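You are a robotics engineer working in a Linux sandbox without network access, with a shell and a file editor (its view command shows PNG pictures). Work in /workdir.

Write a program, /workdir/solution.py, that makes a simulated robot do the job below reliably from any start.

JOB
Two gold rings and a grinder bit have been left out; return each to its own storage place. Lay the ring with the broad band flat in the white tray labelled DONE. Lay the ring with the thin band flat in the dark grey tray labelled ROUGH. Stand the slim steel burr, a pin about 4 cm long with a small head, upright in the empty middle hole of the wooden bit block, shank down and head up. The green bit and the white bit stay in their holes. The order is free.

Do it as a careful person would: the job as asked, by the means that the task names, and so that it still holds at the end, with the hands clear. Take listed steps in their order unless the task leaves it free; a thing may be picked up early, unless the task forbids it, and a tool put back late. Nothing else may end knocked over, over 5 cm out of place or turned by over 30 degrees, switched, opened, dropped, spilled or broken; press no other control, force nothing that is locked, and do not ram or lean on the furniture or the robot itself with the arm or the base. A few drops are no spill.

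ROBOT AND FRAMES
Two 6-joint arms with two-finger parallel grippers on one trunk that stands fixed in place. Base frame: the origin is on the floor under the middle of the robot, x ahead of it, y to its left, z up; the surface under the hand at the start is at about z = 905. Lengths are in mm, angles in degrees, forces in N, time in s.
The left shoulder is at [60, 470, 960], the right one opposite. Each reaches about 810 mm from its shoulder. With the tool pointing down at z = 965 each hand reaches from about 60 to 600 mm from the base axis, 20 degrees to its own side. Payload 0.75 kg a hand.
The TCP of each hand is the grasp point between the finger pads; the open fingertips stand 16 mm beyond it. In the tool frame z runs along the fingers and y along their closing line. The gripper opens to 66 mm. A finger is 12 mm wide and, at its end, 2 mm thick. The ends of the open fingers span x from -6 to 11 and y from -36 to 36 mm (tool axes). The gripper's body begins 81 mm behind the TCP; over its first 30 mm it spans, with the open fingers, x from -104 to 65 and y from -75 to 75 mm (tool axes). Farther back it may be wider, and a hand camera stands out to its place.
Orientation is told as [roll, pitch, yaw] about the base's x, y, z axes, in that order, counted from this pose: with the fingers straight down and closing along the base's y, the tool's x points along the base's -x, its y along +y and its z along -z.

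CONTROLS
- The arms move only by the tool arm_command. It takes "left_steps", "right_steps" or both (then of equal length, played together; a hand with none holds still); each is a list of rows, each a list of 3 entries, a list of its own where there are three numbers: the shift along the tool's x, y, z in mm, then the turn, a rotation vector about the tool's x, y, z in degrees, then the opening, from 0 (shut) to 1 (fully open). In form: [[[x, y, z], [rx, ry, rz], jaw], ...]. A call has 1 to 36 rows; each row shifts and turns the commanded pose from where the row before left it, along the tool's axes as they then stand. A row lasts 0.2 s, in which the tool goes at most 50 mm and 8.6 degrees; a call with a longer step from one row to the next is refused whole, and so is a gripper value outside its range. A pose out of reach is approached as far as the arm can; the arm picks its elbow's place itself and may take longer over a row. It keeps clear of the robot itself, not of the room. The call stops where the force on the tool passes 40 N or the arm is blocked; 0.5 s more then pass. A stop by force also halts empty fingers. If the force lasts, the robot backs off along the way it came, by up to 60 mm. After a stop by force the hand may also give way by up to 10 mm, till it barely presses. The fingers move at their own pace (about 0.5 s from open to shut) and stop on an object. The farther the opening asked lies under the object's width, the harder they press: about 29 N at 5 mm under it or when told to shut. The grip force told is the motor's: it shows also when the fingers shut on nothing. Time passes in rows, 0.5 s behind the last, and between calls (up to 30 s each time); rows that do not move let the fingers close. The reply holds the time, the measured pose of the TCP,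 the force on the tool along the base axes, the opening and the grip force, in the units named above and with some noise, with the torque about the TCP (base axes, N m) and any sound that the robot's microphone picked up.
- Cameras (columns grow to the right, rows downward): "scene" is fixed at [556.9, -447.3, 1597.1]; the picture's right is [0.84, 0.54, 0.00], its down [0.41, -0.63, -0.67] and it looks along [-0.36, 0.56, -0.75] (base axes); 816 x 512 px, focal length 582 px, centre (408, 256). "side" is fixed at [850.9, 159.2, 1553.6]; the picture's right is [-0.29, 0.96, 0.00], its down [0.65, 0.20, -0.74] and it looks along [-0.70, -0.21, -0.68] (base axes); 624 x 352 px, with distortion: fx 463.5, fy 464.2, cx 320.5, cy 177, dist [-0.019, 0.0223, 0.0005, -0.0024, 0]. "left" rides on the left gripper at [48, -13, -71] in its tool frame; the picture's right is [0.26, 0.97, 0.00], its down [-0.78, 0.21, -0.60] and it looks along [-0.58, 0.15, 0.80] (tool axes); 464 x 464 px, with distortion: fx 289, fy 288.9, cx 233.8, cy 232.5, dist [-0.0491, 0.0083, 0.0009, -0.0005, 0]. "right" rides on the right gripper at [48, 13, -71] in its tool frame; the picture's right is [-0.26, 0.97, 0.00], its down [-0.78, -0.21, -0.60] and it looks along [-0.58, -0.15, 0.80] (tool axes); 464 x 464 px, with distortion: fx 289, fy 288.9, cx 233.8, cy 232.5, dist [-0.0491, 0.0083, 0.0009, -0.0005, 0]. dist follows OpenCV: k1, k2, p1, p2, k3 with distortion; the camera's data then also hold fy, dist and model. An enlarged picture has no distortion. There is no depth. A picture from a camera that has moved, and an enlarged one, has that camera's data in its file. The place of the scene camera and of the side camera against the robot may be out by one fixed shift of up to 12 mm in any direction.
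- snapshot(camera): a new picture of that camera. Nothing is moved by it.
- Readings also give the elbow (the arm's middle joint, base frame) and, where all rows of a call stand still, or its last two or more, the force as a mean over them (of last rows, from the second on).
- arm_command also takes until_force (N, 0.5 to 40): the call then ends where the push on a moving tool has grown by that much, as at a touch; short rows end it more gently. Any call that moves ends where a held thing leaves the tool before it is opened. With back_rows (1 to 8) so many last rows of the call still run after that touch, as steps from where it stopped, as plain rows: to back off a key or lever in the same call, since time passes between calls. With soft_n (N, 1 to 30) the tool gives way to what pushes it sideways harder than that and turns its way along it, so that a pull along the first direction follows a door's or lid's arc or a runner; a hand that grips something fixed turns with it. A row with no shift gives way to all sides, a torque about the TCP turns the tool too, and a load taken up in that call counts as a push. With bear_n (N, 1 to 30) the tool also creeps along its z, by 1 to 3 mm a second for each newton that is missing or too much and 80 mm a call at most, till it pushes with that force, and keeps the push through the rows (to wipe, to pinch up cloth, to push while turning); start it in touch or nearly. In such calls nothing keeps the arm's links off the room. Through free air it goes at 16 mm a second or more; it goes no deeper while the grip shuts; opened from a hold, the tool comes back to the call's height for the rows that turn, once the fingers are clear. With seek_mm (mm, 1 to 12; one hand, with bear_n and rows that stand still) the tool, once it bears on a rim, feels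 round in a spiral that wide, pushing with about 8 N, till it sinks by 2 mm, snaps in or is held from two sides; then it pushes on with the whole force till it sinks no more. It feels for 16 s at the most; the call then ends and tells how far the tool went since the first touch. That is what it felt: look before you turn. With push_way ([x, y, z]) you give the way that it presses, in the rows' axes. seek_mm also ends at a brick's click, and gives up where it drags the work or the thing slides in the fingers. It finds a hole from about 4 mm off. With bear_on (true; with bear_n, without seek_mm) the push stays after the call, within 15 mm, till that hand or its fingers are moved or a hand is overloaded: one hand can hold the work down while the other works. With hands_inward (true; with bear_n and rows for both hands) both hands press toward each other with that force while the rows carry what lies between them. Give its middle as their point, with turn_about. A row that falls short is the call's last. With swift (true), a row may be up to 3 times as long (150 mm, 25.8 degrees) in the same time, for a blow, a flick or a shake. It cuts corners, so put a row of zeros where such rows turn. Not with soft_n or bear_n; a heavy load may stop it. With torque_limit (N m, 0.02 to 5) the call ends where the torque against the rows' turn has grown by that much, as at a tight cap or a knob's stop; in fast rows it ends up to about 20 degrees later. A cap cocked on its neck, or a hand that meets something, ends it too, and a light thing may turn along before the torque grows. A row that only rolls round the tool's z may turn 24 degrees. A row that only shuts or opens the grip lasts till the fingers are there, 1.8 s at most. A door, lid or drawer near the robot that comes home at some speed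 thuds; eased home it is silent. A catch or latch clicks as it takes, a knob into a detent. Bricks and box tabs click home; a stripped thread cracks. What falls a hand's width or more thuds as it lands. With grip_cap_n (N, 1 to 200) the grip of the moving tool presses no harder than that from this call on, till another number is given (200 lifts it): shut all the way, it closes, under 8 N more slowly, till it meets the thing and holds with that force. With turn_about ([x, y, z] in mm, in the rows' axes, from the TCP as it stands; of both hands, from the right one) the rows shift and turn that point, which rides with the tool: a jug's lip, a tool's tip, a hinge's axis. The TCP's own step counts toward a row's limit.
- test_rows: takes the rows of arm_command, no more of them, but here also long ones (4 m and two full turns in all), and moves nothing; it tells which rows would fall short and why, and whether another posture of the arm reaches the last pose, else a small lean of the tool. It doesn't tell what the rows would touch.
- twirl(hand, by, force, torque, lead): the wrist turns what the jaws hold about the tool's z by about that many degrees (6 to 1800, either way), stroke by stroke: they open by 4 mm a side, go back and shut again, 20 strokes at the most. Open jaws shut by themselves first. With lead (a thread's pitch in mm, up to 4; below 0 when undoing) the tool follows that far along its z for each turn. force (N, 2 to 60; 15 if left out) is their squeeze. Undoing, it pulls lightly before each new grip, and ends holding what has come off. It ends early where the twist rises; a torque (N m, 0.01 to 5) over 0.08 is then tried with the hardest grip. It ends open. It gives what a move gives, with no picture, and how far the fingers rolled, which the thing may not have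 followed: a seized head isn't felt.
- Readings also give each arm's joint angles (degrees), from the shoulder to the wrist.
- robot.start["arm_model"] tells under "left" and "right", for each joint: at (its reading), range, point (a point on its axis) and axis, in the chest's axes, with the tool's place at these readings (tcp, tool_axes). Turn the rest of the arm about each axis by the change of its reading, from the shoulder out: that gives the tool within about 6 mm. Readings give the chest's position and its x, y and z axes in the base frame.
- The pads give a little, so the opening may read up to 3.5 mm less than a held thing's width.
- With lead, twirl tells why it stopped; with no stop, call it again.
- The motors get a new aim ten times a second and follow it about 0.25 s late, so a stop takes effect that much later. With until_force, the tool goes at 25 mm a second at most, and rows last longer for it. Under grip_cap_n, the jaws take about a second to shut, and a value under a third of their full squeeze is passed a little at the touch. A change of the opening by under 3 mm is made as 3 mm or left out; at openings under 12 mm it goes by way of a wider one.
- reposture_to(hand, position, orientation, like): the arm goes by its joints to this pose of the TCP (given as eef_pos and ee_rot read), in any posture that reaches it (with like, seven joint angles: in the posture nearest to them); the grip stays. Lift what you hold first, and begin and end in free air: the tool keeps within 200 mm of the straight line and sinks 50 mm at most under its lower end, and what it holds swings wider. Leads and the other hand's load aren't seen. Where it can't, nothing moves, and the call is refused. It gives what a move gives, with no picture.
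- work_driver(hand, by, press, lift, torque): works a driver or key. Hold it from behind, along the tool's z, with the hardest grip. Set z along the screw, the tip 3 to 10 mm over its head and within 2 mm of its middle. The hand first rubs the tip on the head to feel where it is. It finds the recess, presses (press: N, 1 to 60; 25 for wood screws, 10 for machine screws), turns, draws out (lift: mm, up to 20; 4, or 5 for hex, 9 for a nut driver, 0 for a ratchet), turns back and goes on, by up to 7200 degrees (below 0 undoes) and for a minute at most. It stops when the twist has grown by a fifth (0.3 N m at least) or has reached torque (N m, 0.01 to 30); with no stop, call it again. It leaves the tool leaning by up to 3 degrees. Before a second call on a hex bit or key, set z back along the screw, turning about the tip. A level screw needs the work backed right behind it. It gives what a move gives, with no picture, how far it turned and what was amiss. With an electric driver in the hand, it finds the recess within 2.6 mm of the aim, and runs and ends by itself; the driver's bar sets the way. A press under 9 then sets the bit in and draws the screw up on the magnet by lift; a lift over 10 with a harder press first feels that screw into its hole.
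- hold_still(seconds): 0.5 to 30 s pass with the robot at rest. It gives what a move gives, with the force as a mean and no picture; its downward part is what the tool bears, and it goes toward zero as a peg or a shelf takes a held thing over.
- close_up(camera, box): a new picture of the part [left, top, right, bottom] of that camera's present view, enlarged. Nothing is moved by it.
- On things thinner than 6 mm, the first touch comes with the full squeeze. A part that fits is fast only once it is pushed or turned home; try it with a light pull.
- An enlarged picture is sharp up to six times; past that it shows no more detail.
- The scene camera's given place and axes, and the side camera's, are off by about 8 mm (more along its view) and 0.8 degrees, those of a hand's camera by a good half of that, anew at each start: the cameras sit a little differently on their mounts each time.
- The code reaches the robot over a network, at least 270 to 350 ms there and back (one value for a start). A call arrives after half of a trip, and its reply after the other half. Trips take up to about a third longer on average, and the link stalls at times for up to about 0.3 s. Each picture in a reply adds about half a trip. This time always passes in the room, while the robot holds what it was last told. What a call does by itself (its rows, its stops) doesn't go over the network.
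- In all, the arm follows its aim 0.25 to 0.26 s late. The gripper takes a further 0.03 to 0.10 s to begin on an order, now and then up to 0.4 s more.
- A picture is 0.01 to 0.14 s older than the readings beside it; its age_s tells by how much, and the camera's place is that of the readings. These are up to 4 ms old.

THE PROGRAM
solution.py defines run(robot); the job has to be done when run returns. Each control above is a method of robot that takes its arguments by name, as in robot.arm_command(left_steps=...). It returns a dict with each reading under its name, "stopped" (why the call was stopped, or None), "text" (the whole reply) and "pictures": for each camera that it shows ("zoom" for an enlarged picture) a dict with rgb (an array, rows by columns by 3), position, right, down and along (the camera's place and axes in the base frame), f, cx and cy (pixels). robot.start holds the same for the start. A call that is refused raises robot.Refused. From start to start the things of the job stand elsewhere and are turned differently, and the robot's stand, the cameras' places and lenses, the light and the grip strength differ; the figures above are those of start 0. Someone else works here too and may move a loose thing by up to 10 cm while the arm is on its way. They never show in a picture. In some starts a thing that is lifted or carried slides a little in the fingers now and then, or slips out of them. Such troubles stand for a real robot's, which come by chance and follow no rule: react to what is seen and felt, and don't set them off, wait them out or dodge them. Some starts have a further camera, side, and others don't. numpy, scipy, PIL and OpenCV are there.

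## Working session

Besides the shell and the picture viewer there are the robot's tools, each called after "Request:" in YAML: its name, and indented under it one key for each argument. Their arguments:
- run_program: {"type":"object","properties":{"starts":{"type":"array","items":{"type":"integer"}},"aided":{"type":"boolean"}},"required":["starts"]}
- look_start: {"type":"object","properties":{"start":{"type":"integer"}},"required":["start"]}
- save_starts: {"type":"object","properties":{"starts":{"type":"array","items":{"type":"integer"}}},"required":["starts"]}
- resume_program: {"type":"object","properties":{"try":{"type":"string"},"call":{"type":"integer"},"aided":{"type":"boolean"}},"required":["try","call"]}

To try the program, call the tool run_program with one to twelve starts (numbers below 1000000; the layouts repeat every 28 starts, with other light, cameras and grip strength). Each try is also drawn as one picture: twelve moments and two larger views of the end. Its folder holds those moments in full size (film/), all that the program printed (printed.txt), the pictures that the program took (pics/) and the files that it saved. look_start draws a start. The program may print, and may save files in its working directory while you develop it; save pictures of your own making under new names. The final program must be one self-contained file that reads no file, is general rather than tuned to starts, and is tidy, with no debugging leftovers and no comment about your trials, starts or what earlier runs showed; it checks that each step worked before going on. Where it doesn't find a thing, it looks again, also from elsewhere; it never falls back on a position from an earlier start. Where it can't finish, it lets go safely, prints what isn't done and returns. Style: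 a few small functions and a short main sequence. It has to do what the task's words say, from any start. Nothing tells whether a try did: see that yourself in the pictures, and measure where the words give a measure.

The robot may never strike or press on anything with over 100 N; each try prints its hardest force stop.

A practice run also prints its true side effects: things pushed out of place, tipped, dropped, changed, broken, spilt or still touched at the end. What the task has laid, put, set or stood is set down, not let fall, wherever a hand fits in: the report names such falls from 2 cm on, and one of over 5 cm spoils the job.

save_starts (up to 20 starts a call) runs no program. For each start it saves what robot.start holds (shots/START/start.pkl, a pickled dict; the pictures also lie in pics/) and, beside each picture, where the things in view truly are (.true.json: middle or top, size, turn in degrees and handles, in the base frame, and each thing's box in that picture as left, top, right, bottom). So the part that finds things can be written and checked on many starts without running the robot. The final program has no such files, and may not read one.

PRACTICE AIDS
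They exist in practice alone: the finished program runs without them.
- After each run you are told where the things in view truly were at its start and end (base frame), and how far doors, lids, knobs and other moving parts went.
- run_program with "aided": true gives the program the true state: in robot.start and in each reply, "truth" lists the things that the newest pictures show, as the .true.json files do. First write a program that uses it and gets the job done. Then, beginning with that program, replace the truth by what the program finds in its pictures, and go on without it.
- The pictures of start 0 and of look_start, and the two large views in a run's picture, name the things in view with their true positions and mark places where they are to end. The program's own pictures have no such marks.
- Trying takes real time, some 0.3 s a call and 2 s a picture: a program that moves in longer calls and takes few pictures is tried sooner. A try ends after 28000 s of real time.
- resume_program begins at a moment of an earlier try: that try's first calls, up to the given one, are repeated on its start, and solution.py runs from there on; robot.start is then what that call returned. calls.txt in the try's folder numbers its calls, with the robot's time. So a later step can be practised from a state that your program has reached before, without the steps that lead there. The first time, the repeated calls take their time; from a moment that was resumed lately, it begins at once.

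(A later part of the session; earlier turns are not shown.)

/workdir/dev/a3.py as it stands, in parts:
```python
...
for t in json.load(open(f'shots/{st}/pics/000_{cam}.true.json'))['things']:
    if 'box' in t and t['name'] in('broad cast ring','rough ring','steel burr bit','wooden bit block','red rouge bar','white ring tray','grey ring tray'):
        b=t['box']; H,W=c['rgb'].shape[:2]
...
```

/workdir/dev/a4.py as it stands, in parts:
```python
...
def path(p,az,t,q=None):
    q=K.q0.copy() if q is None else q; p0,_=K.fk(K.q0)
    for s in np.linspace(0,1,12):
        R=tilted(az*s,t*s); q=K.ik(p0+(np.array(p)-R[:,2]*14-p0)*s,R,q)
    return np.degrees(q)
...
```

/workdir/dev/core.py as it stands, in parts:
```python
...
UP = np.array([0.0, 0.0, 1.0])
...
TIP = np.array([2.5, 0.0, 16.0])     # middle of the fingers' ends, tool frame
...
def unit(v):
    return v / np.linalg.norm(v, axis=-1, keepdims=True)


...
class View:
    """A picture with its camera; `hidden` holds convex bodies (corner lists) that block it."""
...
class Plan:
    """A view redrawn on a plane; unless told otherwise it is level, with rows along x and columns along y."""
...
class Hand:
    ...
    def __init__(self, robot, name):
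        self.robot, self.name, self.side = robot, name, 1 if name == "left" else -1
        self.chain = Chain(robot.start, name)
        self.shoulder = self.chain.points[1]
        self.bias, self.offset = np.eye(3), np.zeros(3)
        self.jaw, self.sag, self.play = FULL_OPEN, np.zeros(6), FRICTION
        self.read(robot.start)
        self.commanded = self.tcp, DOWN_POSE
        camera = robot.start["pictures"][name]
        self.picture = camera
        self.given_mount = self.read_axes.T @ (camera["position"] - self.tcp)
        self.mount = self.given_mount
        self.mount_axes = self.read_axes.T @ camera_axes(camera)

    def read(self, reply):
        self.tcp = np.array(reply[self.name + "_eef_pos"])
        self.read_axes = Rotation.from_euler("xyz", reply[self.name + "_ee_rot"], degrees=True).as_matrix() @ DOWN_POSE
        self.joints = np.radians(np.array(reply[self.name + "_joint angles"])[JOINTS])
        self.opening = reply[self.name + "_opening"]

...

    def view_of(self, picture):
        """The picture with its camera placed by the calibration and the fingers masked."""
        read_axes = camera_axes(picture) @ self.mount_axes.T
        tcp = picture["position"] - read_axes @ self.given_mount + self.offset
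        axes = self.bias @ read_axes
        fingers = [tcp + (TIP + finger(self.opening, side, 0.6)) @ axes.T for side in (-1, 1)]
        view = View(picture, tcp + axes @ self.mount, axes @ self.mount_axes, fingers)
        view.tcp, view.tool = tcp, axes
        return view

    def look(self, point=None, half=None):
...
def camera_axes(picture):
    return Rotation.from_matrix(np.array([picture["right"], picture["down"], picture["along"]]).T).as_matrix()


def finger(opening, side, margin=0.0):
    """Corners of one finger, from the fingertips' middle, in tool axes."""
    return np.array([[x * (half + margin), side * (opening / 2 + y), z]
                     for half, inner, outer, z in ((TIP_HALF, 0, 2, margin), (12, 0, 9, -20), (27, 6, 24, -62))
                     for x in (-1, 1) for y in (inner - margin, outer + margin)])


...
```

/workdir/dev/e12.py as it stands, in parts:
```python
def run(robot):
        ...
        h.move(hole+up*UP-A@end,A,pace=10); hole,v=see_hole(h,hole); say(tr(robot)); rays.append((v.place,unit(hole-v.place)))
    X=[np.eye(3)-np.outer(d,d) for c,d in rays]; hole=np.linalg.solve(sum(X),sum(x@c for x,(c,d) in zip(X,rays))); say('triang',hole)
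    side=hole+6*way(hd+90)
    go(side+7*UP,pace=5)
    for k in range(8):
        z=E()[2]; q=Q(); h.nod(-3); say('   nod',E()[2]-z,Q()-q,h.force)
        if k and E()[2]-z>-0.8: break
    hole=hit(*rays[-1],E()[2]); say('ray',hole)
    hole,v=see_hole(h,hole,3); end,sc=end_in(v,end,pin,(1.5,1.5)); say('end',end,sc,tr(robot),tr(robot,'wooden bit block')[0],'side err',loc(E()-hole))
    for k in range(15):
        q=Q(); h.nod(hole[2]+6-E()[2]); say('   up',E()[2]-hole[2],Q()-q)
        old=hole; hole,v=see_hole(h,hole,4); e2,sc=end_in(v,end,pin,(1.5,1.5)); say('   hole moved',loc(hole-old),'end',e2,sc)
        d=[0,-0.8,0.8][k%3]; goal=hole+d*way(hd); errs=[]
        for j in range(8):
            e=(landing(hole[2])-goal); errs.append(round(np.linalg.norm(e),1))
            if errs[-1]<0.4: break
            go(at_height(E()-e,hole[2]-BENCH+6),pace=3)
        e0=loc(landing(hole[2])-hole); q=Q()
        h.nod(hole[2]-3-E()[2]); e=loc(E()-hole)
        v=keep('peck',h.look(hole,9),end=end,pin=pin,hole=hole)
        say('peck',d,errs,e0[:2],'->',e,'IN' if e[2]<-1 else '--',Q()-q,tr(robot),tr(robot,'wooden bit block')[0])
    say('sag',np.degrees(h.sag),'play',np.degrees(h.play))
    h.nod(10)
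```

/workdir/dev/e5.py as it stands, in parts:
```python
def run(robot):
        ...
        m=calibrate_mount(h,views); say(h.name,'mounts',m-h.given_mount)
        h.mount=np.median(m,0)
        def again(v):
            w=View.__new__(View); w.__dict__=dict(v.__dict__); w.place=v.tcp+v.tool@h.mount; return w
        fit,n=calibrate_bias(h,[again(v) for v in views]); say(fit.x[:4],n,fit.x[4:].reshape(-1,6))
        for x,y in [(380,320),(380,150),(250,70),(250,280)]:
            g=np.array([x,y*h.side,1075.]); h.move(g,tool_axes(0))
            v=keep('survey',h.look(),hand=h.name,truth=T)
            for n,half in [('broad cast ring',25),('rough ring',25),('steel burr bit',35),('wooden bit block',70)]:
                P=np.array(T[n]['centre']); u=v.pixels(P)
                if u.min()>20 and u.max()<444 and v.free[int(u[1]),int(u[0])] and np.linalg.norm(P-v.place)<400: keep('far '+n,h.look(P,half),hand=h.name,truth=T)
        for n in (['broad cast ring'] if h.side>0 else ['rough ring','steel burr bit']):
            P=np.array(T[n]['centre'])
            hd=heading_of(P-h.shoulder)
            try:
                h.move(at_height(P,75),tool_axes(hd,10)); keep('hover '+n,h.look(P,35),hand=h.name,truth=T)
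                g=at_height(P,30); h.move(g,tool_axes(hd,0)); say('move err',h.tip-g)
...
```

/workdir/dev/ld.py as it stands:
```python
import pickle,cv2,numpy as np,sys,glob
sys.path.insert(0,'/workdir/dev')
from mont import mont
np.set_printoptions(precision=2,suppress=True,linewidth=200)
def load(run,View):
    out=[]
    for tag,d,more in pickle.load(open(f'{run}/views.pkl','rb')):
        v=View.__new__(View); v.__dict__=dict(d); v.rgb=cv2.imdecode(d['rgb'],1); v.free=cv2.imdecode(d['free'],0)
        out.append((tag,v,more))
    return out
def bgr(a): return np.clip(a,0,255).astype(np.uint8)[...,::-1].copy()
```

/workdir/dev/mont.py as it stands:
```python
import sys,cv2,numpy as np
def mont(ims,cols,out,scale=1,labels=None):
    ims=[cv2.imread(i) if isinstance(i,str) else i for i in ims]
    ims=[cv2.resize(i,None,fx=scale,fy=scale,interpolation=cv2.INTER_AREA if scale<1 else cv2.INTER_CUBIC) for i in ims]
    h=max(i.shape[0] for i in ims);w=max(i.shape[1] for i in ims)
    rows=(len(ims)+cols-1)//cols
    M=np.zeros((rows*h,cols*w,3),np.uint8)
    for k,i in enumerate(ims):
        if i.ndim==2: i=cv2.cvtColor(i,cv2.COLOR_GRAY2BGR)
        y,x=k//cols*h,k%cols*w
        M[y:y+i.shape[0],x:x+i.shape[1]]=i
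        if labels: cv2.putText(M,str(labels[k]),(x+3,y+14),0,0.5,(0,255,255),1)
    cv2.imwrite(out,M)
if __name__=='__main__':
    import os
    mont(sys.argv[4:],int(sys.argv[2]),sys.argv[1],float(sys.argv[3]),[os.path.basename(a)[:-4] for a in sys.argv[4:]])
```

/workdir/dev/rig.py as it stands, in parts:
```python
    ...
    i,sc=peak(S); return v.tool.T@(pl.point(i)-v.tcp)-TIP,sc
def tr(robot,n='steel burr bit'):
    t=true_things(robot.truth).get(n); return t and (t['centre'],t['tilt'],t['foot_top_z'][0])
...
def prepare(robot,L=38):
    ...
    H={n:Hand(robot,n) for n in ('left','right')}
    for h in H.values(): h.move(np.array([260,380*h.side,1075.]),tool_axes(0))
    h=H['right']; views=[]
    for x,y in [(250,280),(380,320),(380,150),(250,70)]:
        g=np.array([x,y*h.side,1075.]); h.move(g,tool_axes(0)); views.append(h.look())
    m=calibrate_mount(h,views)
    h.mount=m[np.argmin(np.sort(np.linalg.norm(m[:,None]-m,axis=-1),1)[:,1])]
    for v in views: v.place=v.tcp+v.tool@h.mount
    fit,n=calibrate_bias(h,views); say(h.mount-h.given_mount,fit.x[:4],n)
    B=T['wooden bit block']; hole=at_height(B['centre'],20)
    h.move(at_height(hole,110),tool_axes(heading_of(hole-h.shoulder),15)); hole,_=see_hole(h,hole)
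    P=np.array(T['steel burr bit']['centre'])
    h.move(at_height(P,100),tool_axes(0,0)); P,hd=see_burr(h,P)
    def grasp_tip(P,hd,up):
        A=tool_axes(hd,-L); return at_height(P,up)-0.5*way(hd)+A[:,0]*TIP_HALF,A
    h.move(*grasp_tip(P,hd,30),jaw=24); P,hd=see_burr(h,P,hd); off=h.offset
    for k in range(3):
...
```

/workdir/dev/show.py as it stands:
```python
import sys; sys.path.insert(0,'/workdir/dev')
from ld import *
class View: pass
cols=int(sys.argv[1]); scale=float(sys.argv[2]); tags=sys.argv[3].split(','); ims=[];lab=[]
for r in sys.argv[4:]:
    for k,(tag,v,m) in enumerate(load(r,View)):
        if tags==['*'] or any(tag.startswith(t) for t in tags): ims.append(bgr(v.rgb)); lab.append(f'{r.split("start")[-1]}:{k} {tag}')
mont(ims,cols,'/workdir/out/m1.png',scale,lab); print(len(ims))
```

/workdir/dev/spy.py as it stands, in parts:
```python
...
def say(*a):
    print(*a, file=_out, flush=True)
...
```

View /workdir/out/m1.png

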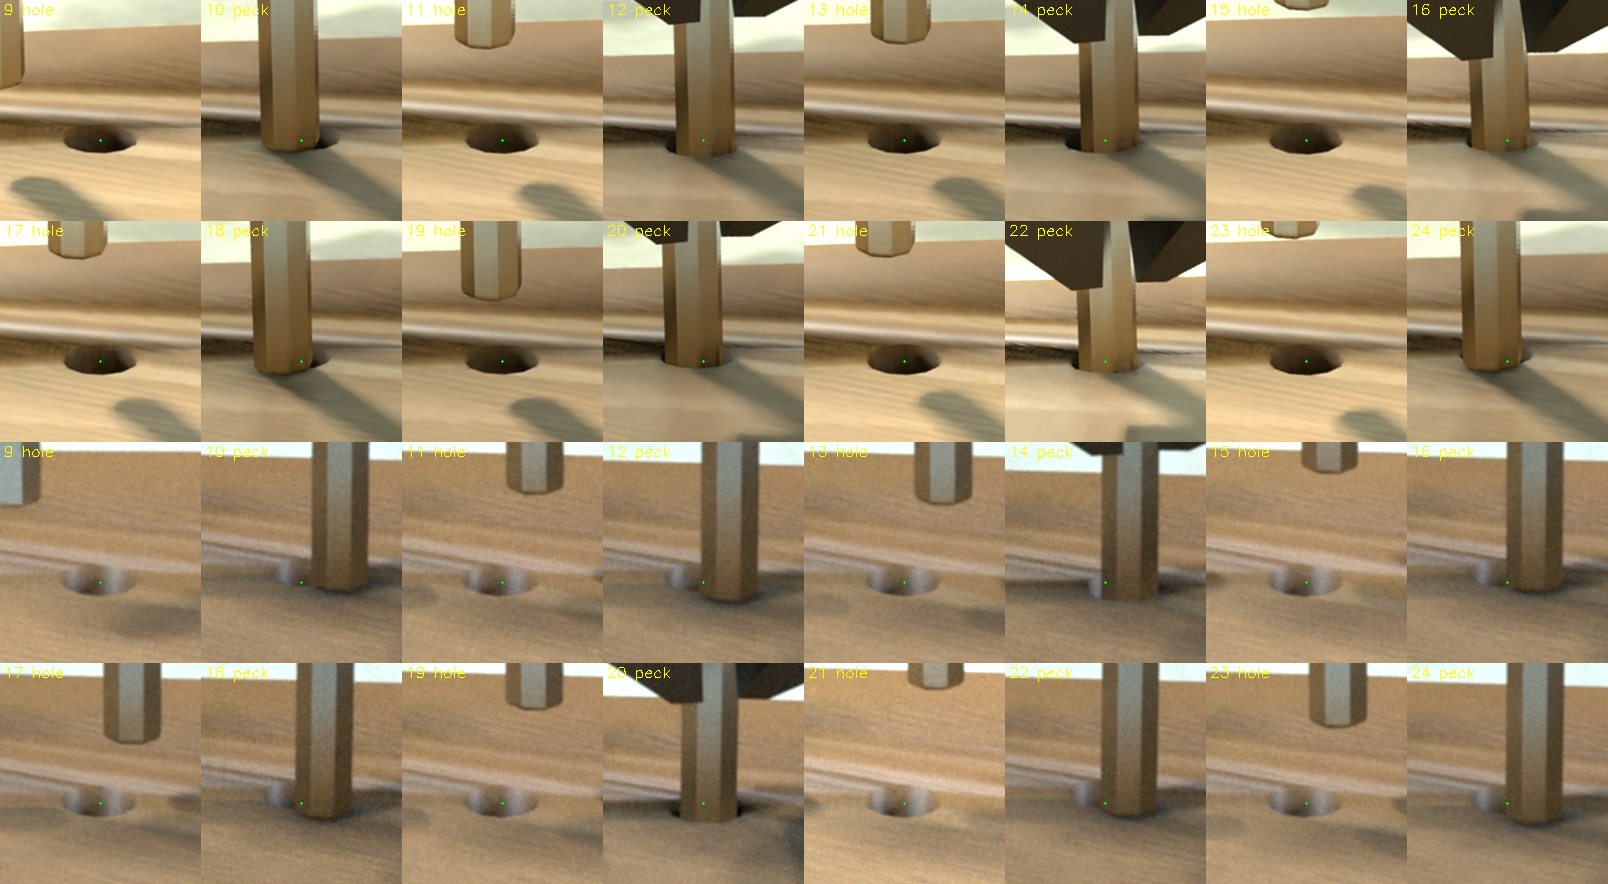

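```bash
cd /workdir; cat > /tmp/v.py <<'E'
import sys; sys.path.insert(0,'/workdir/dev')
from ld import *
exec(open('dev/core.py').read()); exec(open('dev/see.py').read())
ims=[];lab=[]
for r in ('runs/014_start0','runs/014_start12'):
    V=load(r,View); k0=[k for k,x in enumerate(V) if x[0]=='peck'][0]
    for k in range(k0-1,k0+7):
        tag,v,m=V[k]
        if tag=='hole': print(k,'stale',v.tcp+v.tool@TIP-m['tip']); m=V[k+1][2]
        P=m['hole']
        d=unit(P-v.place); w=unit(np.cross(d,UP)); u=np.cross(d,w)
        pl=Plan(v,P-u*1.5,(7,5),0.05,np.array([u,w])); im=pl.rgb/np.percentile(pl.rgb,98)*255
        im=bgr(im); cv2.circle(im,(100,170),1,(0,255,0),-1); ims.append(im); lab.append(f'{k} {tag}')
        E=v.tcp+v.tool@(TIP+m['end']); E2=v.place+(E-v.place)*np.linalg.norm(P-v.place)/((E-v.place)@d)
        print(k,tag,E-P, d)
        cv2.circle(im,(int((E2-pl.origin)@w/0.05),int((E2-pl.origin)@u/0.05)),2,(0,0,255),-1)
mont(ims,8,'out/m1.png',1,lab)
E
python3 /tmp/v.py
```

```text
9 stale [ 0.83 -0.6  -0.38]
9 hole [3.55 3.89 3.76] [ 0.52 -0.78 -0.36]
10 peck [ 0.87 -0.17 -0.3 ] [ 0.56 -0.76 -0.32]
11 stale [ 0.57 -0.37 -0.12]
11 hole [0.29 1.11 5.75] [ 0.55 -0.75 -0.38]
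12 peck [-0.11 -0.19 -3.07] [ 0.57 -0.77 -0.3 ]
13 stale [ 0.61 -0.53 -0.09]
13 hole [ 0.24 -0.04  5.68] [ 0.55 -0.74 -0.38]
14 peck [ 0.43 -1.19 -4.3 ] [ 0.57 -0.77 -0.29]
15 stale [ 0.5  -0.1  -0.51]
15 hole [ 0.89 -0.94  7.06] [ 0.55 -0.74 -0.39]
16 peck [ 0.72 -0.47 -5.07] [ 0.56 -0.78 -0.28]
9 stale [ 0.79 -0.78 -0.79]
9 hole [-7.27 -4.69  7.17] [ 0.44  0.8  -0.41]
10 peck [ 1.88 -0.34 -0.7 ] [ 0.39  0.84 -0.37]
11 stale [ 0.93 -0.81 -0.92]
11 hole [ 1.32 -0.82  4.76] [ 0.39  0.83 -0.4 ]
12 peck [ 0.81 -1.16 -0.77] [ 0.4   0.84 -0.37]
13 stale [ 0.3  -0.74 -0.95]
13 hole [ 1.19 -1.83  4.61] [ 0.39  0.83 -0.4 ]
14 peck [ 1.   -0.62 -3.  ] [ 0.4   0.84 -0.36]
15 stale [ 0.77 -1.13 -1.02]
15 hole [1.89 1.3  5.05] [ 0.39  0.82 -0.42]
16 peck [ 1.4   0.   -0.75] [ 0.39  0.84 -0.37]
```

```bash
cd /workdir; cat > /tmp/v2.py <<'E'
import sys; sys.path.insert(0,'/workdir/dev')
from ld import *
exec(open('dev/core.py').read())
for r in ('runs/014_start0','runs/014_start12','runs/013_start8'):
    V=load(r,View)
    for k,(tag,v,m) in enumerate(V[:20]):
        if tag=='hole': d=v.tcp+v.tool@TIP-m['tip']; print(k,d,v.tool.T@d)
s=pickle.load(open('shots/12/start.pkl','rb'))
p=s['pictures']['right']; print({k:(np.round(x,4).tolist() if k!='rgb' else 0) for k,x in p.items() if k not in('model',)})
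print(s['right_eef_pos'],s['right_ee_rot'])
E
python3 /tmp/v2.py; ls runs/014_start12/pics | head; cat runs/014_start12/pics/*zoom*.json | head -c 700; head -c 1500 runs/014_start12/calls.txt
```

```text
0 [-0.78 -0.48 -0.5 ] [1.01 0.06 0.25]
6 [ 0.62 -0.29 -0.27] [-0.22  0.22  0.67]
7 [ 0.29 -0.61 -0.33] [-0.17 -0.23  0.7 ]
8 [ 0.65 -0.42 -0.06] [-0.45  0.15  0.61]
9 [ 0.83 -0.6  -0.38] [-0.38  0.16  1.01]
11 [ 0.57 -0.37 -0.12] [-0.34  0.14  0.58]
13 [ 0.61 -0.53 -0.09] [-0.45  0.05  0.67]
15 [ 0.5  -0.1  -0.51] [0.11 0.28 0.66]
17 [ 0.58 -0.39 -0.62] [0.03 0.13 0.92]
19 [ 0.98 -0.51 -0.39] [-0.39  0.33  1.06]
0 [ 0.32 -0.79 -0.38] [ 0.32 -0.82  0.3 ]
6 [ 0.75 -0.72 -0.65] [ 0.77 -0.95  0.11]
7 [ 0.89 -0.76 -0.52] [ 0.67 -1.1   0.03]
8 [ 0.62 -1.13 -0.59] [ 0.99 -0.99 -0.25]
9 [ 0.79 -0.78 -0.79] [ 0.89 -1.02  0.17]
11 [ 0.93 -0.81 -0.92] [ 1.   -1.15  0.27]
13 [ 0.3  -0.74 -0.95] [ 1.11 -0.53  0.17]
15 [ 0.77 -1.13 -1.02] [ 1.29 -1.11  0.06]
17 [ 0.61 -0.78 -0.69] [ 0.86 -0.84  0.05]
19 [ 0.69 -0.86 -1.09] [ 1.21 -0.94  0.28]
0 [-0.16 -0.22  0.28] [ 0.18 -0.11 -0.33]
6 [-0.49 -1.22 -0.3 ] [ 1.06  0.37 -0.75]
{'position': [218.4, -104.8, 1172.0], 'right': [0.2522, 0.9676, -0.0092], 'down': [0.7789, -0.1973, 0.5953], 'along': [0.5742, -0.1573, -0.8034], 'f': 289.0, 'cx': 233.8, 'cy': 232.5, 'fy': 288.9, 'dist': [-0.0491, 0.0083, 0.0009, -0.0005, 0.0], 'age_s': 0.027, 'rgb': 0}
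[265.2, -117.7, 1101.0] [-0.5, 0.3, 0.2]
000_left.json
000_left.png
000_right.json
000_right.png
000_scene.json
000_scene.png
000_side.json
000_side.png
005_right.json
005_right.png
{"position": [306.9, -264.1, 1088.4], "right": [-0.4192, 0.9076, 0.0247], "down": [0.5909, 0.2521, 0.7665], "along": [0.6893, 0.3359, -0.6419], "f": 1618.9, "cx": 293.5, "cy": 1111.2, "age_s": 0.028}{"position": [292.7, -87.9, 1095.7], "right": [0.2267, 0.9731, -0.0392], "down": [0.7733, -0.1554, 0.6148], "along": [0.5921, -0.1696, -0.7877], "f": 1147.0, "cx": 212.5, "cy": 724.7, "age_s": 0.045}{"position": [354.6, -85.9, 1038.3], "right": [0.1844, 0.9613, -0.2047], "down": [0.9826, -0.1846, 0.0183], "along": [-0.0201, -0.2045, -0.9787], "f": 861.6, "cx": 188.6, "cy": 300.4, "age_s": 0.037}{"position": [354.5, -85.7, 1003.3], "right": [0.1441, 0.9695, -0.1982], "down": [0.9893, -0.1461, 0.001 2.6 s arm_command
2 5.7 s arm_command
3 7.8 s arm_command
4 8.2 s snapshot
5 10.8 s arm_command
6 11.2 s snapshot
7 13.8 s arm_command
8 14.2 s snapshot
9 16.9 s arm_command
10 17.3 s snapshot
11 21.3 s arm_command
12 21.8 s close_up
13 24.9 s arm_command
14 25.3 s close_up
15 28.4 s arm_command
16 28.9 s close_up
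17 31.3 s arm_command
18 33.7 s arm_command
19 35.6 s arm_command
20 36.0 s close_up
21 38.0 s arm_command
22 38.3 s close_up
23 40.6 s arm_command
24 41.0 s close_up
25 44.3 s arm_command
26 48.6 s arm_command
27 51.4 s arm_command
28 51.8 s close_up
29 54.1 s arm_command
30 54.5 s close_up
31 57.0 s arm_command
32 59.2 s arm_command
33 61.3 s arm_command
34 63.4 s arm_command
35 65.5 s arm_command
36 65.8 s close_up
37 68.2 s arm_command
38 68.7 s close_up
39 70.9 s arm_command
40 72.4 s arm_command
41 74.2 s arm_command
42 75.8 s arm_command
43 77.3 s arm_command
44 78.8 s arm_command
45 80.3 s arm_command
46 82.0 s arm_command
47 84.1 s arm_command
48 84.6 s close_up
49 86.9 s arm_command
50 87.5 s close_up
51 89.2 s arm_command
52 91.3 s arm_command
53 91.7 s close_up
54 94.0 s arm_command
55 94.5 s close_up
56 96.2 s arm_command
57 97.7 s arm_command
58 99.1 s arm_command
59 100.6 s arm_command
60 102.8 s arm_command
61 103.2 s close_up
62 105.6 s arm_command
63 106.0 s close_up
64 107.6 s arm_command
65 109.3 s arm_command
66 110.9 s arm_command
67 112.3 s arm_command
68 113.9 s arm_command
69 115.9 s arm_command
70 116.3 s close_up
71 118.5 s arm_command
7
```

```bash
cd /workdir; python3 - <<'E'
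s=open('dev/core.py').read()
s=s.replace('''        camera = robot.start["pictures"][name]
        self.picture = camera
        self.given_mount = self.read_axes.T @ (camera["position"] - self.tcp)
        self.mount = self.given_mount
        self.mount_axes = self.read_axes.T @ camera_axes(camera)
''','''        self.picture, self.given = robot.start["pictures"][name], []
        self.mount, self.mount_axes = self.given_mount(self.picture)
''')
s=s.replace('''    def view_of(self, picture):
        """The picture with its camera placed by the calibration and the fingers masked."""
        read_axes = camera_axes(picture) @ self.mount_axes.T
        tcp = picture["position"] - read_axes @ self.given_mount + self.offset
        axes = self.bias @ read_axes
        fingers = [tcp + (TIP + finger(self.opening, side, 0.6)) @ axes.T for side in (-1, 1)]
        view = View(picture, tcp + axes @ self.mount, axes @ self.mount_axes, fingers)
        view.tcp, view.tool = tcp, axes
        return view
''','''    def given_mount(self, picture):
        """Place and axes of the camera in the tool frame, as a picture and the readings give them."""
        return self.read_axes.T @ (picture["position"] - self.tcp), self.read_axes.T @ camera_axes(picture)

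    def view_of(self, picture):
        """The picture with its camera placed by the calibration and the fingers masked."""
        self.given.append(self.given_mount(picture))
        place, self.mount_axes = (np.mean(part, 0) for part in zip(*self.given))
        self.read_axes = camera_axes(picture) @ self.mount_axes.T
        self.tcp = picture["position"] - self.read_axes @ place
        tcp, axes = self.tcp + self.offset, self.axes
        fingers = [self.tip + finger(self.opening, side, 0.6) @ axes.T for side in (-1, 1)]
        view = View(picture, tcp + axes @ self.mount, axes @ self.mount_axes, fingers)
        view.tcp, view.tool = tcp, axes
        return view
''')
open('dev/core.py','w').write(s)
s=open('dev/rig.py').read()
s=s.replace("h.mount-h.given_mount","h.mount-h.given[0][0],np.array([g[0] for g in h.given])-h.given[0][0]")
open('dev/rig.py','w').write(s)
s=open('dev/e12.py').read()
s=s.replace("round(np.linalg.norm(e),1)","round(float(np.linalg.norm(e)),1)").replace("'--',Q()-q,","'--',").replace("say('   up',E()[2]-hole[2],Q()-q)","pass")
open('dev/e12.py','w').write(s)
import json,glob
for k in range(28):
    T={}
    for f in glob.glob(f'shots/{k}/pics/*.true.json'):
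        for t in json.load(open(f))['things']:
            if 'centre' in t: T[t['name']]=t
    g=lambda n:('%4d %4d %4d'%(*T[n]['centre'][:2],T[n].get('yaw',0))) if n in T else '      -       '
    print(k,'|'.join(g(n) for n in ['steel burr bit','wooden bit block','broad cast ring','rough ring','white ring tray','grey ring tray']))
E
cat dev/core.py dev/see.py dev/rig.py dev/e12.py dev/spy.py > solution.py
```

```text
0  339 -100   90| 443 -192 -136| 262  132   68| 304   18  -85| 378  236  -33| 414   20  -82
1  339 -100   90| 343 -234 -113| 233   83  -42| 271    9   -3| 419  315  101| 440    0   90
2  389 -150   90| 501 -272 -170| 287  134  -30| 289   19 -142| 487  205  -76| 424  -54   31
3  339  -50   90| 443 -194  -20| 277  172  135| 293   95  -40| 394  268   50| 402   56  -70
4  389 -100   90| 366 -191  107| 348   95 -103| 336  -53  -91| 352  249  132| 432    7    2
5  339 -150   90| 285 -253  123| 271   76   84| 239  -37 -100| 402  178   20| 364  -43  -81
6  339  -50   90| 452 -168  142| 342   54  -52| 320    6  119| 354  338 -147| 440   50   90
7  339 -100   90| 314 -254   33| 274  124  -82| 364  -15 -164| 403  293  138| 440    0   90
8  339 -150   90| 435 -250   -5| 254  128   66| 299   10   64| 412  274   86| 411  -31  -90
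9  339  -50   90| 414 -149  -76| 271  143  139| 283   11  174| 393  359  -97| 401  149  148
10  339 -100   90| 308 -213   73| 292  137    7| 321   15   98| 426  277   29| 402   11   76
11  339 -100   90| 446 -287   91| 435  101  -15| 293   84  -54| 380  277  -44| 398   -4   94
12  339 -100   90| 366 -235  -29| 334  140   99| 336  -18   33| 340  271    2| 440    0   90
13  339 -100   90| 395 -288  -41| 323  107   80| 272  -48  133| 394  267  153| 391    2  -85
14  339 -100   90| 362 -241  169| 304   95  -17| 299   51  -94| 348  253 -113| 440    0   90
15  339 -150   90| 396 -266 -177| 245  136   37| 231   41 -134| 356  177   41| 361   -5  -55
16  339 -100   90| 412 -184 -104| 232  188   24| 305   71  -60| 373  153  -88| 400  -12 -178
17  339 -100   90| 412 -195  149| 303   95 -120| 247   -1 -111| 341  275  176| 418   57  -97
18  339  -50   90| 412 -240  -59| 283  177 -172| 323    0 -171| 379  300    0| 440   50   90
19  339 -100   90| 424 -252  -91| 264   71   50| 286  -13  -45| 415  244  -81| 407  -18 -173
20  389  -50   90| 408 -138  118| 313  169   75| 330   21   22| 425  340  -58| 461   84    0
21  389 -150   90| 513 -332 -129| 357  114   63| 309  -63 -166| 449  196  177| 431  -37  137
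22  339  -50   90| 350 -212  -74| 281  279 -155| 303   71   60| 401  339    0| 440   50   90
23  339  -50   90| 430 -209   87| 316  227  122| 252   54  -12| 417  336    5| 399   75   91
24  389  -50   90| 496 -103  -99| 305   89  -13| 393   31   79| 418  236 -127| 462   49  -85
25  339 -100   90| 355 -279   21| 339   75  -76| 291  -23  -66| 322  284   30| 436  -28   90
26  339 -100   90| 310 -219  107| 319   65  109| 232   25  -83| 292  224  -29| 411    1  -82
27  339 -100   90| 376 -265  -28| 297  163 -171| 386  124   98| 394  271   40| 411  -16 -177
```

Request:
run_program:
  starts: [12,5,4]
  aided: true

```text
start 12: the program ran to its end; ended at 231 s after 148 calls; force stops 0; side effects: grinder/cap is still touched; picture: runs/015_start12/film.png
truly, at the start (base frame, mm): broad cast ring middle [334.0, 140.0, 908.0], turned 99.0 degrees; white ring tray top [340.0, 271.0, 908.0], turned 2.0 degrees; rough ring middle [336.0, -18.0, 907.0], turned 33.0 degrees; grey ring tray top [440.0, 0.0, 908.0], turned 90.0 degrees; steel burr bit middle [339.0, -100.0, 908.0], turned 90.0 degrees; bit block middle hole top [366.0, -235.0, 915.0], turned -29.0 degrees; green rubber point middle [340.0, -222.0, 936.0], turned -29.0 degrees; white ring tray middle [340.0, 271.0, 913.0], turned 2.0 degrees; wooden bit block middle [366.0, -235.0, 915.0], turned -29.0 degrees; white felt bob middle [392.0, -249.0, 935.0], turned -29.0 degrees; grey ring tray middle [440.0, 0.0, 913.0], turned 90.0 degrees; wooden ring stick middle [518.0, 60.0, 916.0], turned 94.0 degrees; blow gun trigger middle [522.0, -213.0, 914.0], turned to -0.0 degrees (shut 0.0, open 14.0); yellow polishing cloth middle [602.0, 203.0, 906.0], its own corners [[690.0,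 118.0, 906.0], [686.0, 286.0, 907.0], [519.0, 284.0, 908.0], [522.0, 117.0, 906.0]], 100% lying open; blue blow gun middle [546.0, -185.0, 914.0], turned 90.0 degrees; red rouge bar middle [600.0, -10.0, 916.0], turned 100.0 degrees
truly, at the end (base frame, mm): broad cast ring middle [334.0, 140.0, 908.0], turned 99.0 degrees; white ring tray top [340.0, 271.0, 908.0], turned 2.0 degrees; rough ring middle [336.0, -18.0, 907.0], turned 33.0 degrees; grey ring tray top [440.0, 0.0, 908.0], turned 90.0 degrees; steel burr bit middle [366.0, -237.0, 953.0], turned 155.0 degrees; bit block middle hole top [365.0, -238.0, 915.0], turned -29.0 degrees; white felt bob middle [392.0, -252.0, 935.0], turned -29.0 degrees; green rubber point middle [340.0, -225.0, 935.0], turned -29.0 degrees; wooden bit block middle [365.0, -238.0, 915.0], turned -29.0 degrees; blow gun trigger middle [522.0, -213.0, 914.0], turned to -0.0 degrees (shut 0.0, open 14.0); blue blow gun middle [546.0, -185.0, 914.0], turned 90.0 degrees; white ring tray middle [340.0, 271.0, 913.0], turned 2.0 degrees; grey ring tray middle [440.0, 0.0, 913.0], turned 90.0 degrees; blue blow gun hose middle [618.0, -298.0, 910.0]; steel ring peg middle [650.0, -100.0, 947.0], turned 90.0 degrees; wooden ring stick middle [518.0, 60.0, 916.0], turned 94.0 degrees
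truly, parts that move: blow gun trigger turns from 0 (shut) to 14 (open) degrees: -0 at the start, -0 to -0 on the way, -0 at the end; bench scale tare button slides from 0 (shut) to 2 (open) mm: -0 at the start, -0 to -0 on the way, -0 at the end; red air cock turns from 0 (shut) to 90 (open) degrees: 90 at the start, 90 to 90 on the way, 90 at the end

start 5: the program ran to its end; ended at 237 s after 155 calls; force stops 0; side effects: grinder/cap is still touched; picture: runs/015_start5/film.png
truly, at the start (base frame, mm): broad cast ring middle [271.0, 76.0, 908.0], turned 84.0 degrees; white ring tray top [402.0, 178.0, 908.0], turned 20.0 degrees; rough ring middle [239.0, -37.0, 907.0], turned -100.0 degrees; grey ring tray top [364.0, -43.0, 908.0], turned -81.0 degrees; steel burr bit middle [339.0, -150.0, 908.0], turned 90.0 degrees; bit block middle hole top [285.0, -253.0, 915.0], turned 123.0 degrees; white felt bob middle [269.0, -228.0, 935.0], turned 123.0 degrees; green rubber point middle [302.0, -277.0, 936.0], turned 123.0 degrees; wooden bit block middle [285.0, -253.0, 915.0], turned 123.0 degrees; grey ring tray middle [364.0, -43.0, 913.0], turned -81.0 degrees; white ring tray middle [402.0, 178.0, 913.0], turned 20.0 degrees; wooden ring stick middle [518.0, 10.0, 916.0], turned 94.0 degrees; blow gun trigger middle [522.0, -263.0, 914.0], turned to -0.0 degrees (shut 0.0, open 14.0); blue blow gun middle [546.0, -235.0, 914.0], turned 90.0 degrees; red rouge bar middle [600.0, -60.0, 916.0], turned 100.0 degrees; yellow polishing cloth middle [602.0, 153.0, 906.0], its own corners [[690.0, 68.0, 906.0], [686.0, 236.0, 907.0], [519.0, 234.0, 908.0], [522.0, 67.0, 906.0]], 100% lying open
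truly, at the end (base frame, mm): broad cast ring middle [271.0, 76.0, 908.0], turned 84.0 degrees; white ring tray top [402.0, 178.0, 908.0], turned 20.0 degrees; rough ring middle [239.0, -37.0, 907.0], turned -100.0 degrees; grey ring tray top [364.0, -43.0, 908.0], turned -81.0 degrees; steel burr bit middle [286.0, -253.0, 953.0], turned 46.0 degrees; bit block middle hole top [285.0, -253.0, 915.0], turned 124.0 degrees; white felt bob middle [268.0, -229.0, 935.0], turned 124.0 degrees; green rubber point middle [302.0, -276.0, 935.0], turned 124.0 degrees; wooden bit block middle [285.0, -253.0, 915.0], turned 124.0 degrees; grey ring tray middle [364.0, -43.0, 913.0], turned -81.0 degrees; blow gun trigger middle [522.0, -263.0, 914.0], turned to -0.0 degrees (shut 0.0, open 14.0); blue blow gun middle [546.0, -235.0, 914.0], turned 90.0 degrees; white ring tray middle [402.0, 178.0, 913.0], turned 20.0 degrees; bench scale tare button middle [534.0, 475.0, 924.0], slid to -0.0 (shut 0.0, open 2.0); wooden ring stick middle [518.0, 10.0, 916.0], turned 94.0 degrees; blue blow gun hose middle [618.0, -348.0, 910.0]
truly, parts that move: blow gun trigger turns from 0 (shut) to 14 (open) degrees: -0 at the start, -0 to -0 on the way, -0 at the end; bench scale tare button slides from 0 (shut) to 2 (open) mm: -0 at the start, -0 to -0 on the way, -0 at the end; red air cock turns from 0 (shut) to 90 (open) degrees: 90 at the start, 90 to 90 on the way, 90 at the end

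start 4: the program ran to its end; ended at 27 s after 14 calls; force stops 0; side effects: none; picture: runs/015_start4/film.png
truly, at the start (base frame, mm): broad cast ring middle [348.0, 95.0, 908.0], turned -103.0 degrees; white ring tray top [352.0, 249.0, 908.0], turned 132.0 degrees; rough ring middle [336.0, -53.0, 907.0], turned -91.0 degrees; grey ring tray top [432.0, 7.0, 908.0], turned 2.0 degrees; steel burr bit middle [389.0, -100.0, 908.0], turned 90.0 degrees; bit block middle hole top [366.0, -191.0, 915.0], turned 107.0 degrees; white felt bob middle [357.0, -162.0, 935.0], turned 107.0 degrees; green rubber point middle [375.0, -218.0, 936.0], turned 107.0 degrees; wooden bit block middle [366.0, -191.0, 915.0], turned 107.0 degrees; white ring tray middle [352.0, 249.0, 913.0], turned 132.0 degrees; grey ring tray middle [432.0, 7.0, 913.0], turned 2.0 degrees; wooden ring stick middle [568.0, 60.0, 916.0], turned 94.0 degrees; blow gun trigger middle [572.0, -213.0, 914.0], turned to -0.0 degrees (shut 0.0, open 14.0); blue blow gun middle [596.0, -185.0, 914.0], turned 90.0 degrees; red rouge bar middle [650.0, -10.0, 916.0], turned 100.0 degrees; yellow polishing cloth middle [652.0, 203.0, 906.0], its own corners [[740.0, 118.0, 906.0], [736.0, 286.0, 907.0], [569.0, 284.0, 908.0], [572.0, 117.0, 906.0]], 100% lying open
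truly, at the end (base frame, mm): broad cast ring middle [348.0, 95.0, 908.0], turned -103.0 degrees; white ring tray top [352.0, 249.0, 908.0], turned 132.0 degrees; rough ring middle [336.0, -53.0, 907.0], turned -91.0 degrees; grey ring tray top [432.0, 7.0, 908.0], turned 2.0 degrees; steel burr bit middle [389.0, -100.0, 908.0], turned 90.0 degrees; bit block middle hole top [366.0, -191.0, 915.0], turned 107.0 degrees; white felt bob middle [357.0, -162.0, 935.0], turned 107.0 degrees; wooden bit block middle [366.0, -191.0, 915.0], turned 107.0 degrees; green rubber point middle [375.0, -218.0, 936.0], turned 107.0 degrees; grey ring tray middle [432.0, 7.0, 913.0], turned 2.0 degrees; white ring tray middle [352.0, 249.0, 913.0], turned 132.0 degrees; blow gun trigger middle [572.0, -213.0, 914.0], turned to -0.0 degrees (shut 0.0, open 14.0); wooden ring stick middle [568.0, 60.0, 916.0], turned 94.0 degrees; blue blow gun middle [596.0, -185.0, 914.0], turned 90.0 degrees; red rouge bar middle [650.0, -10.0, 916.0], turned 100.0 degrees; steel ring peg middle [700.0, -100.0, 947.0], turned 90.0 degrees
truly, parts that move: blow gun trigger turns from 0 (shut) to 14 (open) degrees: -0 at the start, -0 to -0 on the way, -0 at the end; bench scale tare button slides from 0 (shut) to 2 (open) mm: -0 at the start, -0 to -0 on the way, -0 at the end; red air cock turns from 0 (shut) to 90 (open) degrees: 90 at the start, 90 to 90 on the way, 90 at the end
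Traceback (most recent call last):
  File "solution.py", line 556, in run
    _run(Spy(robot))
    ~~~~^^^^^^^^^^^^
  File "solution.py", line 491, in run
    h,hole,hd,lean,end,pin=prepare(robot)
                           ~~~~~~~^^^^^^^
  File "solution.py", line 466, in prepare
    h.move(*grasp_tip(P,hd,30),jaw=24); P,hd=see_burr(h,P,hd); off=h.offset
    ~~~~~~^^^^^^^^^^^^^^^^^^^^^^^^^^^^
  File "solution.py", line 236, in move
    raise Trouble(f"the {self.name} arm does not reach {tip.round()}")
<run_path>.Trouble: the right arm does not reach [ 385. -104.  938.]
```

```bash
cd /workdir; for s in 12 5; do head -4 runs/015_start$s/log.txt; grep -E '^(peck|end|triang|ray|grasp|opening)' runs/015_start$s/log.txt | cut -c1-170; done
```

```text
[ 0.56 -2.11 -0.82] [[ 0.    0.    0.  ]
 [-0.03  0.19 -0.06]
 [-0.03  0.16  0.18]
 [-0.03  0.06 -0.02]] [ 2.74  0.41 -1.65 -1.58] [87, 63, 44, 73, 13, 80]
grasp err [-0.03  0.76  0.62]
opening 1.9
end [10.13  0.   11.08] pin [0.76 0.   0.65]
end [10.08 -0.1  11.02] 0.8626129 local offset [0.   0.   2.25]
triang [ 360.38 -233.86  922.36]
ray [ 361.36 -230.74  920.53]
end [10.33 -0.35 11.2 ] 0.9169675 ([359.0, -239.0, 944.0], 3, 925.0) [366.0, -234.0, 915.0] side err [-6.32  5.   -0.94]
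peck 0 [9.2, 2.2, 1.0, 0.4, 0.5, 0.7, 0.6, 0.2] [-0.22  0.  ] -> [ 0.37 -1.49  0.  ] -- ([368.0, -235.0, 944.0], 2, 925.0) [366.0, -234.0, 915.0]
peck -0.8 [1.5, 0.8, 1.0, 0.6, 1.0, 0.2] [-0.92 -0.17] -> [-1.32  0.43 -4.34] IN ([366.0, -236.0, 940.0], 3, 921.0) [366.0, -236.0, 915.0]
peck 0.8 [0.8, 0.2] [0.63 0.18] -> [ 0.43  0.14 -3.72] IN ([366.0, -236.0, 940.0], 3, 921.0) [366.0, -237.0, 915.0]
peck 0 [1.0, 1.6, 0.5, 0.2] [-0.15 -0.08] -> [-0.04 -0.39 -3.16] IN ([366.0, -237.0, 941.0], 3, 922.0) [366.0, -237.0, 915.0]
peck -0.8 [1.3, 0.8, 1.1, 0.3] [-1.06  0.03] -> [ 0.08 -0.16 -0.27] -- ([366.0, -238.0, 944.0], 4, 925.0) [366.0, -237.0, 915.0]
peck 0.8 [1.9, 1.1, 0.6, 0.7, 0.2] [0.93 0.16] -> [ 0.33  1.03 -4.54] IN ([365.0, -237.0, 939.0], 4, 920.0) [365.0, -238.0, 915.0]
peck 0 [1.7, 0.1] [0.05 0.06] -> [ 0.34  0.17 -0.32] -- ([365.0, -238.0, 944.0], 5, 925.0) [365.0, -238.0, 915.0]
peck -0.8 [0.6, 0.2] [-0.81 -0.19] -> [-0.01 -0.52 -0.34] -- ([366.0, -238.0, 944.0], 6, 925.0) [365.0, -238.0, 915.0]
peck 0.8 [2.1, 0.6, 0.2] [ 0.89 -0.16] -> [ 1.47 -0.13 -0.32] -- ([366.0, -237.0, 944.0], 7, 924.0) [365.0, -238.0, 915.0]
peck 0 [0.5, 0.5, 0.7, 0.8, 0.4, 0.7, 0.5, 0.3] [-0.32 -0.11] -> [ 0.55  0.15 -0.49] -- ([366.0, -237.0, 944.0], 8, 924.0) [365.0, -238.0, 915.0]
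peck -0.8 [1.6, 0.5, 0.8, 0.6, 0.3] [-0.64  0.27] -> [-0.03  0.04 -0.32] -- ([365.0, -238.0, 944.0], 9, 925.0) [365.0, -238.0, 915.0]
peck 0.8 [2.1, 0.7, 0.3] [ 1.11 -0.14] -> [ 1.4  -0.57 -0.6 ] -- ([367.0, -236.0, 944.0], 9, 924.0) [365.0, -237.0, 915.0]
peck 0 [1.6, 0.9, 1.1, 1.3, 0.5, 0.4, 0.0] [0.03 0.04] -> [ 1.27 -0.06 -0.77] -- ([366.0, -237.0, 943.0], 12, 924.0) [365.0, -238.0, 915.0]
peck -0.8 [1.2, 0.8, 0.7, 0.2] [-0.93  0.17] -> [ 0.09  0.08 -0.52] -- ([365.0, -238.0, 944.0], 12, 924.0) [365.0, -238.0, 915.0]
peck 0.8 [1.0, 0.3] [1.09 0.07] -> [ 1.1   0.24 -0.79] -- ([366.0, -236.0, 944.0], 12, 924.0) [365.0, -238.0, 915.0]
[ 0.75  1.2  -1.99] [[ 0.    0.    0.  ]
 [-0.17  0.15  0.24]
 [ 0.26  0.29  0.33]
 [ 0.31 -0.05  0.44]] [-1.8  -1.1  -3.14 -2.87] [122, 88, 29, 128, 9, 87]
grasp err [-0.23  0.05  0.01]
opening 1.4
end [10.45  0.   10.  ] pin [0.76 0.   0.65]
end [12.29 -0.25 11.54] 0.78939104 local offset [ 0.   0.  -1.8]
triang [ 283.66 -262.86  918.69]
ray [ 282.54 -262.58  919.31]
end [12.45 -0.18 11.69] 1.0149742 ([283.0, -249.0, 944.0], 3, 925.0) [285.0, -252.0, 915.0] side err [-1.3   3.92 -0.8 ]
peck 0 [4.7, 1.1, 0.8, 0.5, 0.5, 0.6, 1.0, 0.8] [-0.19  0.  ] -> [-0.82 -0.56 -5.19] IN ([285.0, -254.0, 939.0], 3, 920.0) [284.0, -253.0, 915.0]
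peck -0.8 [2.6, 0.4, 1.0, 0.7, 1.0, 0.2] [-1.03 -0.02] -> [-0.29  0.4  -0.39] -- ([284.0, -254.0, 944.0], 3, 925.0) [285.0, -253.0, 915.0]
peck 0.8 [1.4, 0.9, 0.3] [ 0.62 -0.26] -> [ 0.71  0.15 -4.08] IN ([285.0, -254.0, 940.0], 3, 921.0) [284.0, -253.0, 915.0]
peck 0 [1.4, 1.5, 1.2, 0.3] [-0.2   0.22] -> [ 0.4   0.28 -0.51] -- ([285.0, -254.0, 944.0], 3, 925.0) [285.0, -253.0, 915.0]
peck -0.8 [1.3, 0.9, 0.6, 0.6, 1.0, 0.3] [-0.62 -0.18] -> [-0.03  0.11 -0.59] -- ([284.0, -254.0, 944.0], 4, 925.0) [285.0, -253.0, 915.0]
peck 0.8 [2.0, 0.7, 0.2] [ 0.62 -0.09] -> [ 0.04 -0.62 -4.4 ] IN ([285.0, -255.0, 940.0], 5, 921.0) [283.0, -254.0, 915.0]
peck 0 [2.0, 1.0, 0.8, 0.4, 0.4, 0.3] [-0.26 -0.13] -> [ 0.3   0.71 -0.69] -- ([284.0, -254.0, 944.0], 4, 925.0) [284.0, -254.0, 915.0]
peck -0.8 [1.5, 0.5, 0.7, 0.5, 0.3] [-0.69  0.31] -> [ 0.3   0.11 -0.75] -- ([284.0, -254.0, 944.0], 4, 925.0) [284.0, -253.0, 915.0]
peck 0.8 [1.1, 0.4, 0.2] [ 0.83 -0.17] -> [ 1.13  0.22 -0.69] -- ([285.0, -254.0, 944.0], 5, 925.0) [284.0, -253.0, 915.0]
peck 0 [0.9, 0.6, 0.3] [0.13 0.3 ] -> [ 1.1   0.32 -0.57] -- ([285.0, -254.0, 944.0], 5, 924.0) [285.0, -253.0, 915.0]
peck -0.8 [1.3, 0.9, 0.7, 0.8, 0.5, 0.5, 0.1] [-0.91 -0.05] -> [-0.02  0.36 -0.73] -- ([284.0, -253.0, 944.0], 6, 924.0) [285.0, -253.0, 915.0]
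peck 0.8 [1.3, 0.5, 0.4, 0.4, 0.4, 0.3] [ 0.81 -0.3 ] -> [ 1.61  0.16 -1.15] IN ([286.0, -254.0, 944.0], 7, 924.0) [285.0, -254.0, 915.0]
peck 0 [0.5, 0.2] [ 0.01 -0.17] -> [ 0.36 -0.02 -0.85] -- ([284.0, -254.0, 944.0], 9, 924.0) [285.0, -253.0, 915.0]
peck -0.8 [0.6, 0.5, 0.4, 0.3] [-0.96 -0.2 ] -> [-0.55  0.56 -0.69] -- ([284.0, -254.0, 944.0], 10, 925.0) [285.0, -253.0, 915.0]
peck 0.8 [1.9, 0.7, 0.7, 0.7, 0.5, 0.4, 0.2] [ 0.69 -0.13] -> [ 1.36  0.24 -1.09] IN ([286.0, -254.0, 944.0], 11, 924.0) [285.0, -253.0, 915.0]
```

```bash
cd /workdir; ls -d runs/007*; cat dev/e5.py; python3 - <<'E'
import sys; sys.path.insert(0,'dev')
from ld import *
class View: pass
for r in sorted(glob.glob('runs/007*'))[:1]:
    print([(t,v.rgb.shape[:2],list(m)) for t,v,m in load(r,View)])
s=pickle.load(open('shots/0/start.pkl','rb')); print(s['arm_model']['right']['range'], s['arm_model']['right']['point'], s['arm_model']['right']['tcp'])
E
```

```text
runs/007_start0
runs/007_start4
runs/007_start6
def run(robot):
    T=true_things(robot.truth)
    H={n:Hand(robot,n) for n in ('left','right')}
    for h in H.values(): h.move(np.array([260,380*h.side,1075.]),tool_axes(0))
    for h in H.values():
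        views=[]
        for x,y in [(250,280),(250,70),(380,150),(380,320)]:
            g=np.array([x,y*h.side,1075.]); h.move(g,tool_axes(0)); say('move err',h.tip-g)
            views.append(h.look())
            keep('raw',views[-1],hand=h.name,mount=h.mount,opening=h.opening)
        m=calibrate_mount(h,views); say(h.name,'mounts',m-h.given_mount)
        h.mount=np.median(m,0)
        def again(v):
            w=View.__new__(View); w.__dict__=dict(v.__dict__); w.place=v.tcp+v.tool@h.mount; return w
        fit,n=calibrate_bias(h,[again(v) for v in views]); say(fit.x[:4],n,fit.x[4:].reshape(-1,6))
        for x,y in [(380,320),(380,150),(250,70),(250,280)]:
            g=np.array([x,y*h.side,1075.]); h.move(g,tool_axes(0))
            v=keep('survey',h.look(),hand=h.name,truth=T)
            for n,half in [('broad cast ring',25),('rough ring',25),('steel burr bit',35),('wooden bit block',70)]:
                P=np.array(T[n]['centre']); u=v.pixels(P)
                if u.min()>20 and u.max()<444 and v.free[int(u[1]),int(u[0])] and np.linalg.norm(P-v.place)<400: keep('far '+n,h.look(P,half),hand=h.name,truth=T)
        for n in (['broad cast ring'] if h.side>0 else ['rough ring','steel burr bit']):
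            P=np.array(T[n]['centre'])
            hd=heading_of(P-h.shoulder)
            try:
                h.move(at_height(P,75),tool_axes(hd,10)); keep('hover '+n,h.look(P,35),hand=h.name,truth=T)
                g=at_height(P,30); h.move(g,tool_axes(hd,0)); say('move err',h.tip-g)
                for i in range(6): h.nudge(g); say('  nudge',h.tip-g,np.degrees(h.trim[:3]))
                keep('near '+n,h.look(P,30),hand=h.name,truth=T)
                h.move(at_height(P,75),tool_axes(hd,10))
            except Trouble as e: say(e)
        h.move(np.array([260,380*h.side,1075.]),tool_axes(0))
[('raw', (464, 464), ['hand', 'mount', 'opening']), ('raw', (464, 464), ['hand', 'mount', 'opening']), ('raw', (464, 464), ['hand', 'mount', 'opening']), ('raw', (464, 464), ['hand', 'mount', 'opening']), ('survey', (464, 464), ['hand', 'truth']), ('survey', (464, 464), ['hand', 'truth']), ('survey', (464, 464), ['hand', 'truth']), ('far broad cast ring', (464, 464), ['hand', 'truth']), ('far rough ring', (464, 464), ['hand', 'truth']), ('survey', (464, 464), ['hand', 'truth']), ('far broad cast ring', (464, 464), ['hand', 'truth']), ('hover broad cast ring', (464, 464), ['hand', 'truth']), ('near broad cast ring', (464, 464), ['hand', 'truth']), ('raw', (464, 464), ['hand', 'mount', 'opening']), ('raw', (464, 464), ['hand', 'mount', 'opening']), ('raw', (464, 464), ['hand', 'mount', 'opening']), ('raw', (464, 464), ['hand', 'mount', 'opening']), ('survey', (464, 464), ['hand', 'truth']), ('far wooden bit block', (464, 464), ['hand', 'truth']), ('survey', (464, 464), ['hand', 'truth']), ('far wooden bit block', (464, 464), ['hand', 'truth']), ('survey', (464, 464), ['hand', 'truth']), ('far rough ring', (464, 464), ['hand', 'truth']), ('far steel burr bit', (464, 464), ['hand',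 'truth']), ('far wooden bit block', (464, 464), ['hand', 'truth']), ('survey', (464, 464), ['hand', 'truth']), ('hover rough ring', (464, 464), ['hand', 'truth']), ('near rough ring', (464, 464), ['hand', 'truth']), ('hover steel burr bit', (464, 464), ['hand', 'truth']), ('near steel burr bit', (464, 464), ['hand', 'truth'])]
[[-175.0, 175.0], [-104.0, 70.0], [0.0, 0.0], [2.0, 178.0], [-175.0, 175.0], [-105.0, 126.0], [-175.0, 175.0]] [[60.0, -470.0, -48.1], [60.0, -470.0, 0.0], [60.0, -470.0, 0.0], [116.6, -372.9, 284.4], [215.6, -203.3, 322.4], [265.0, -118.5, 341.3], [264.4, -119.5, 236.6]] [264.0, -120.3, 141.6]
```

```bash
cd /workdir; python3 dev/show.py 6 0.55 'hover broad,hover rough,near broad,near rough,far rough' runs/007_start0 runs/007_start4 runs/007_start6
```

```text
18
```

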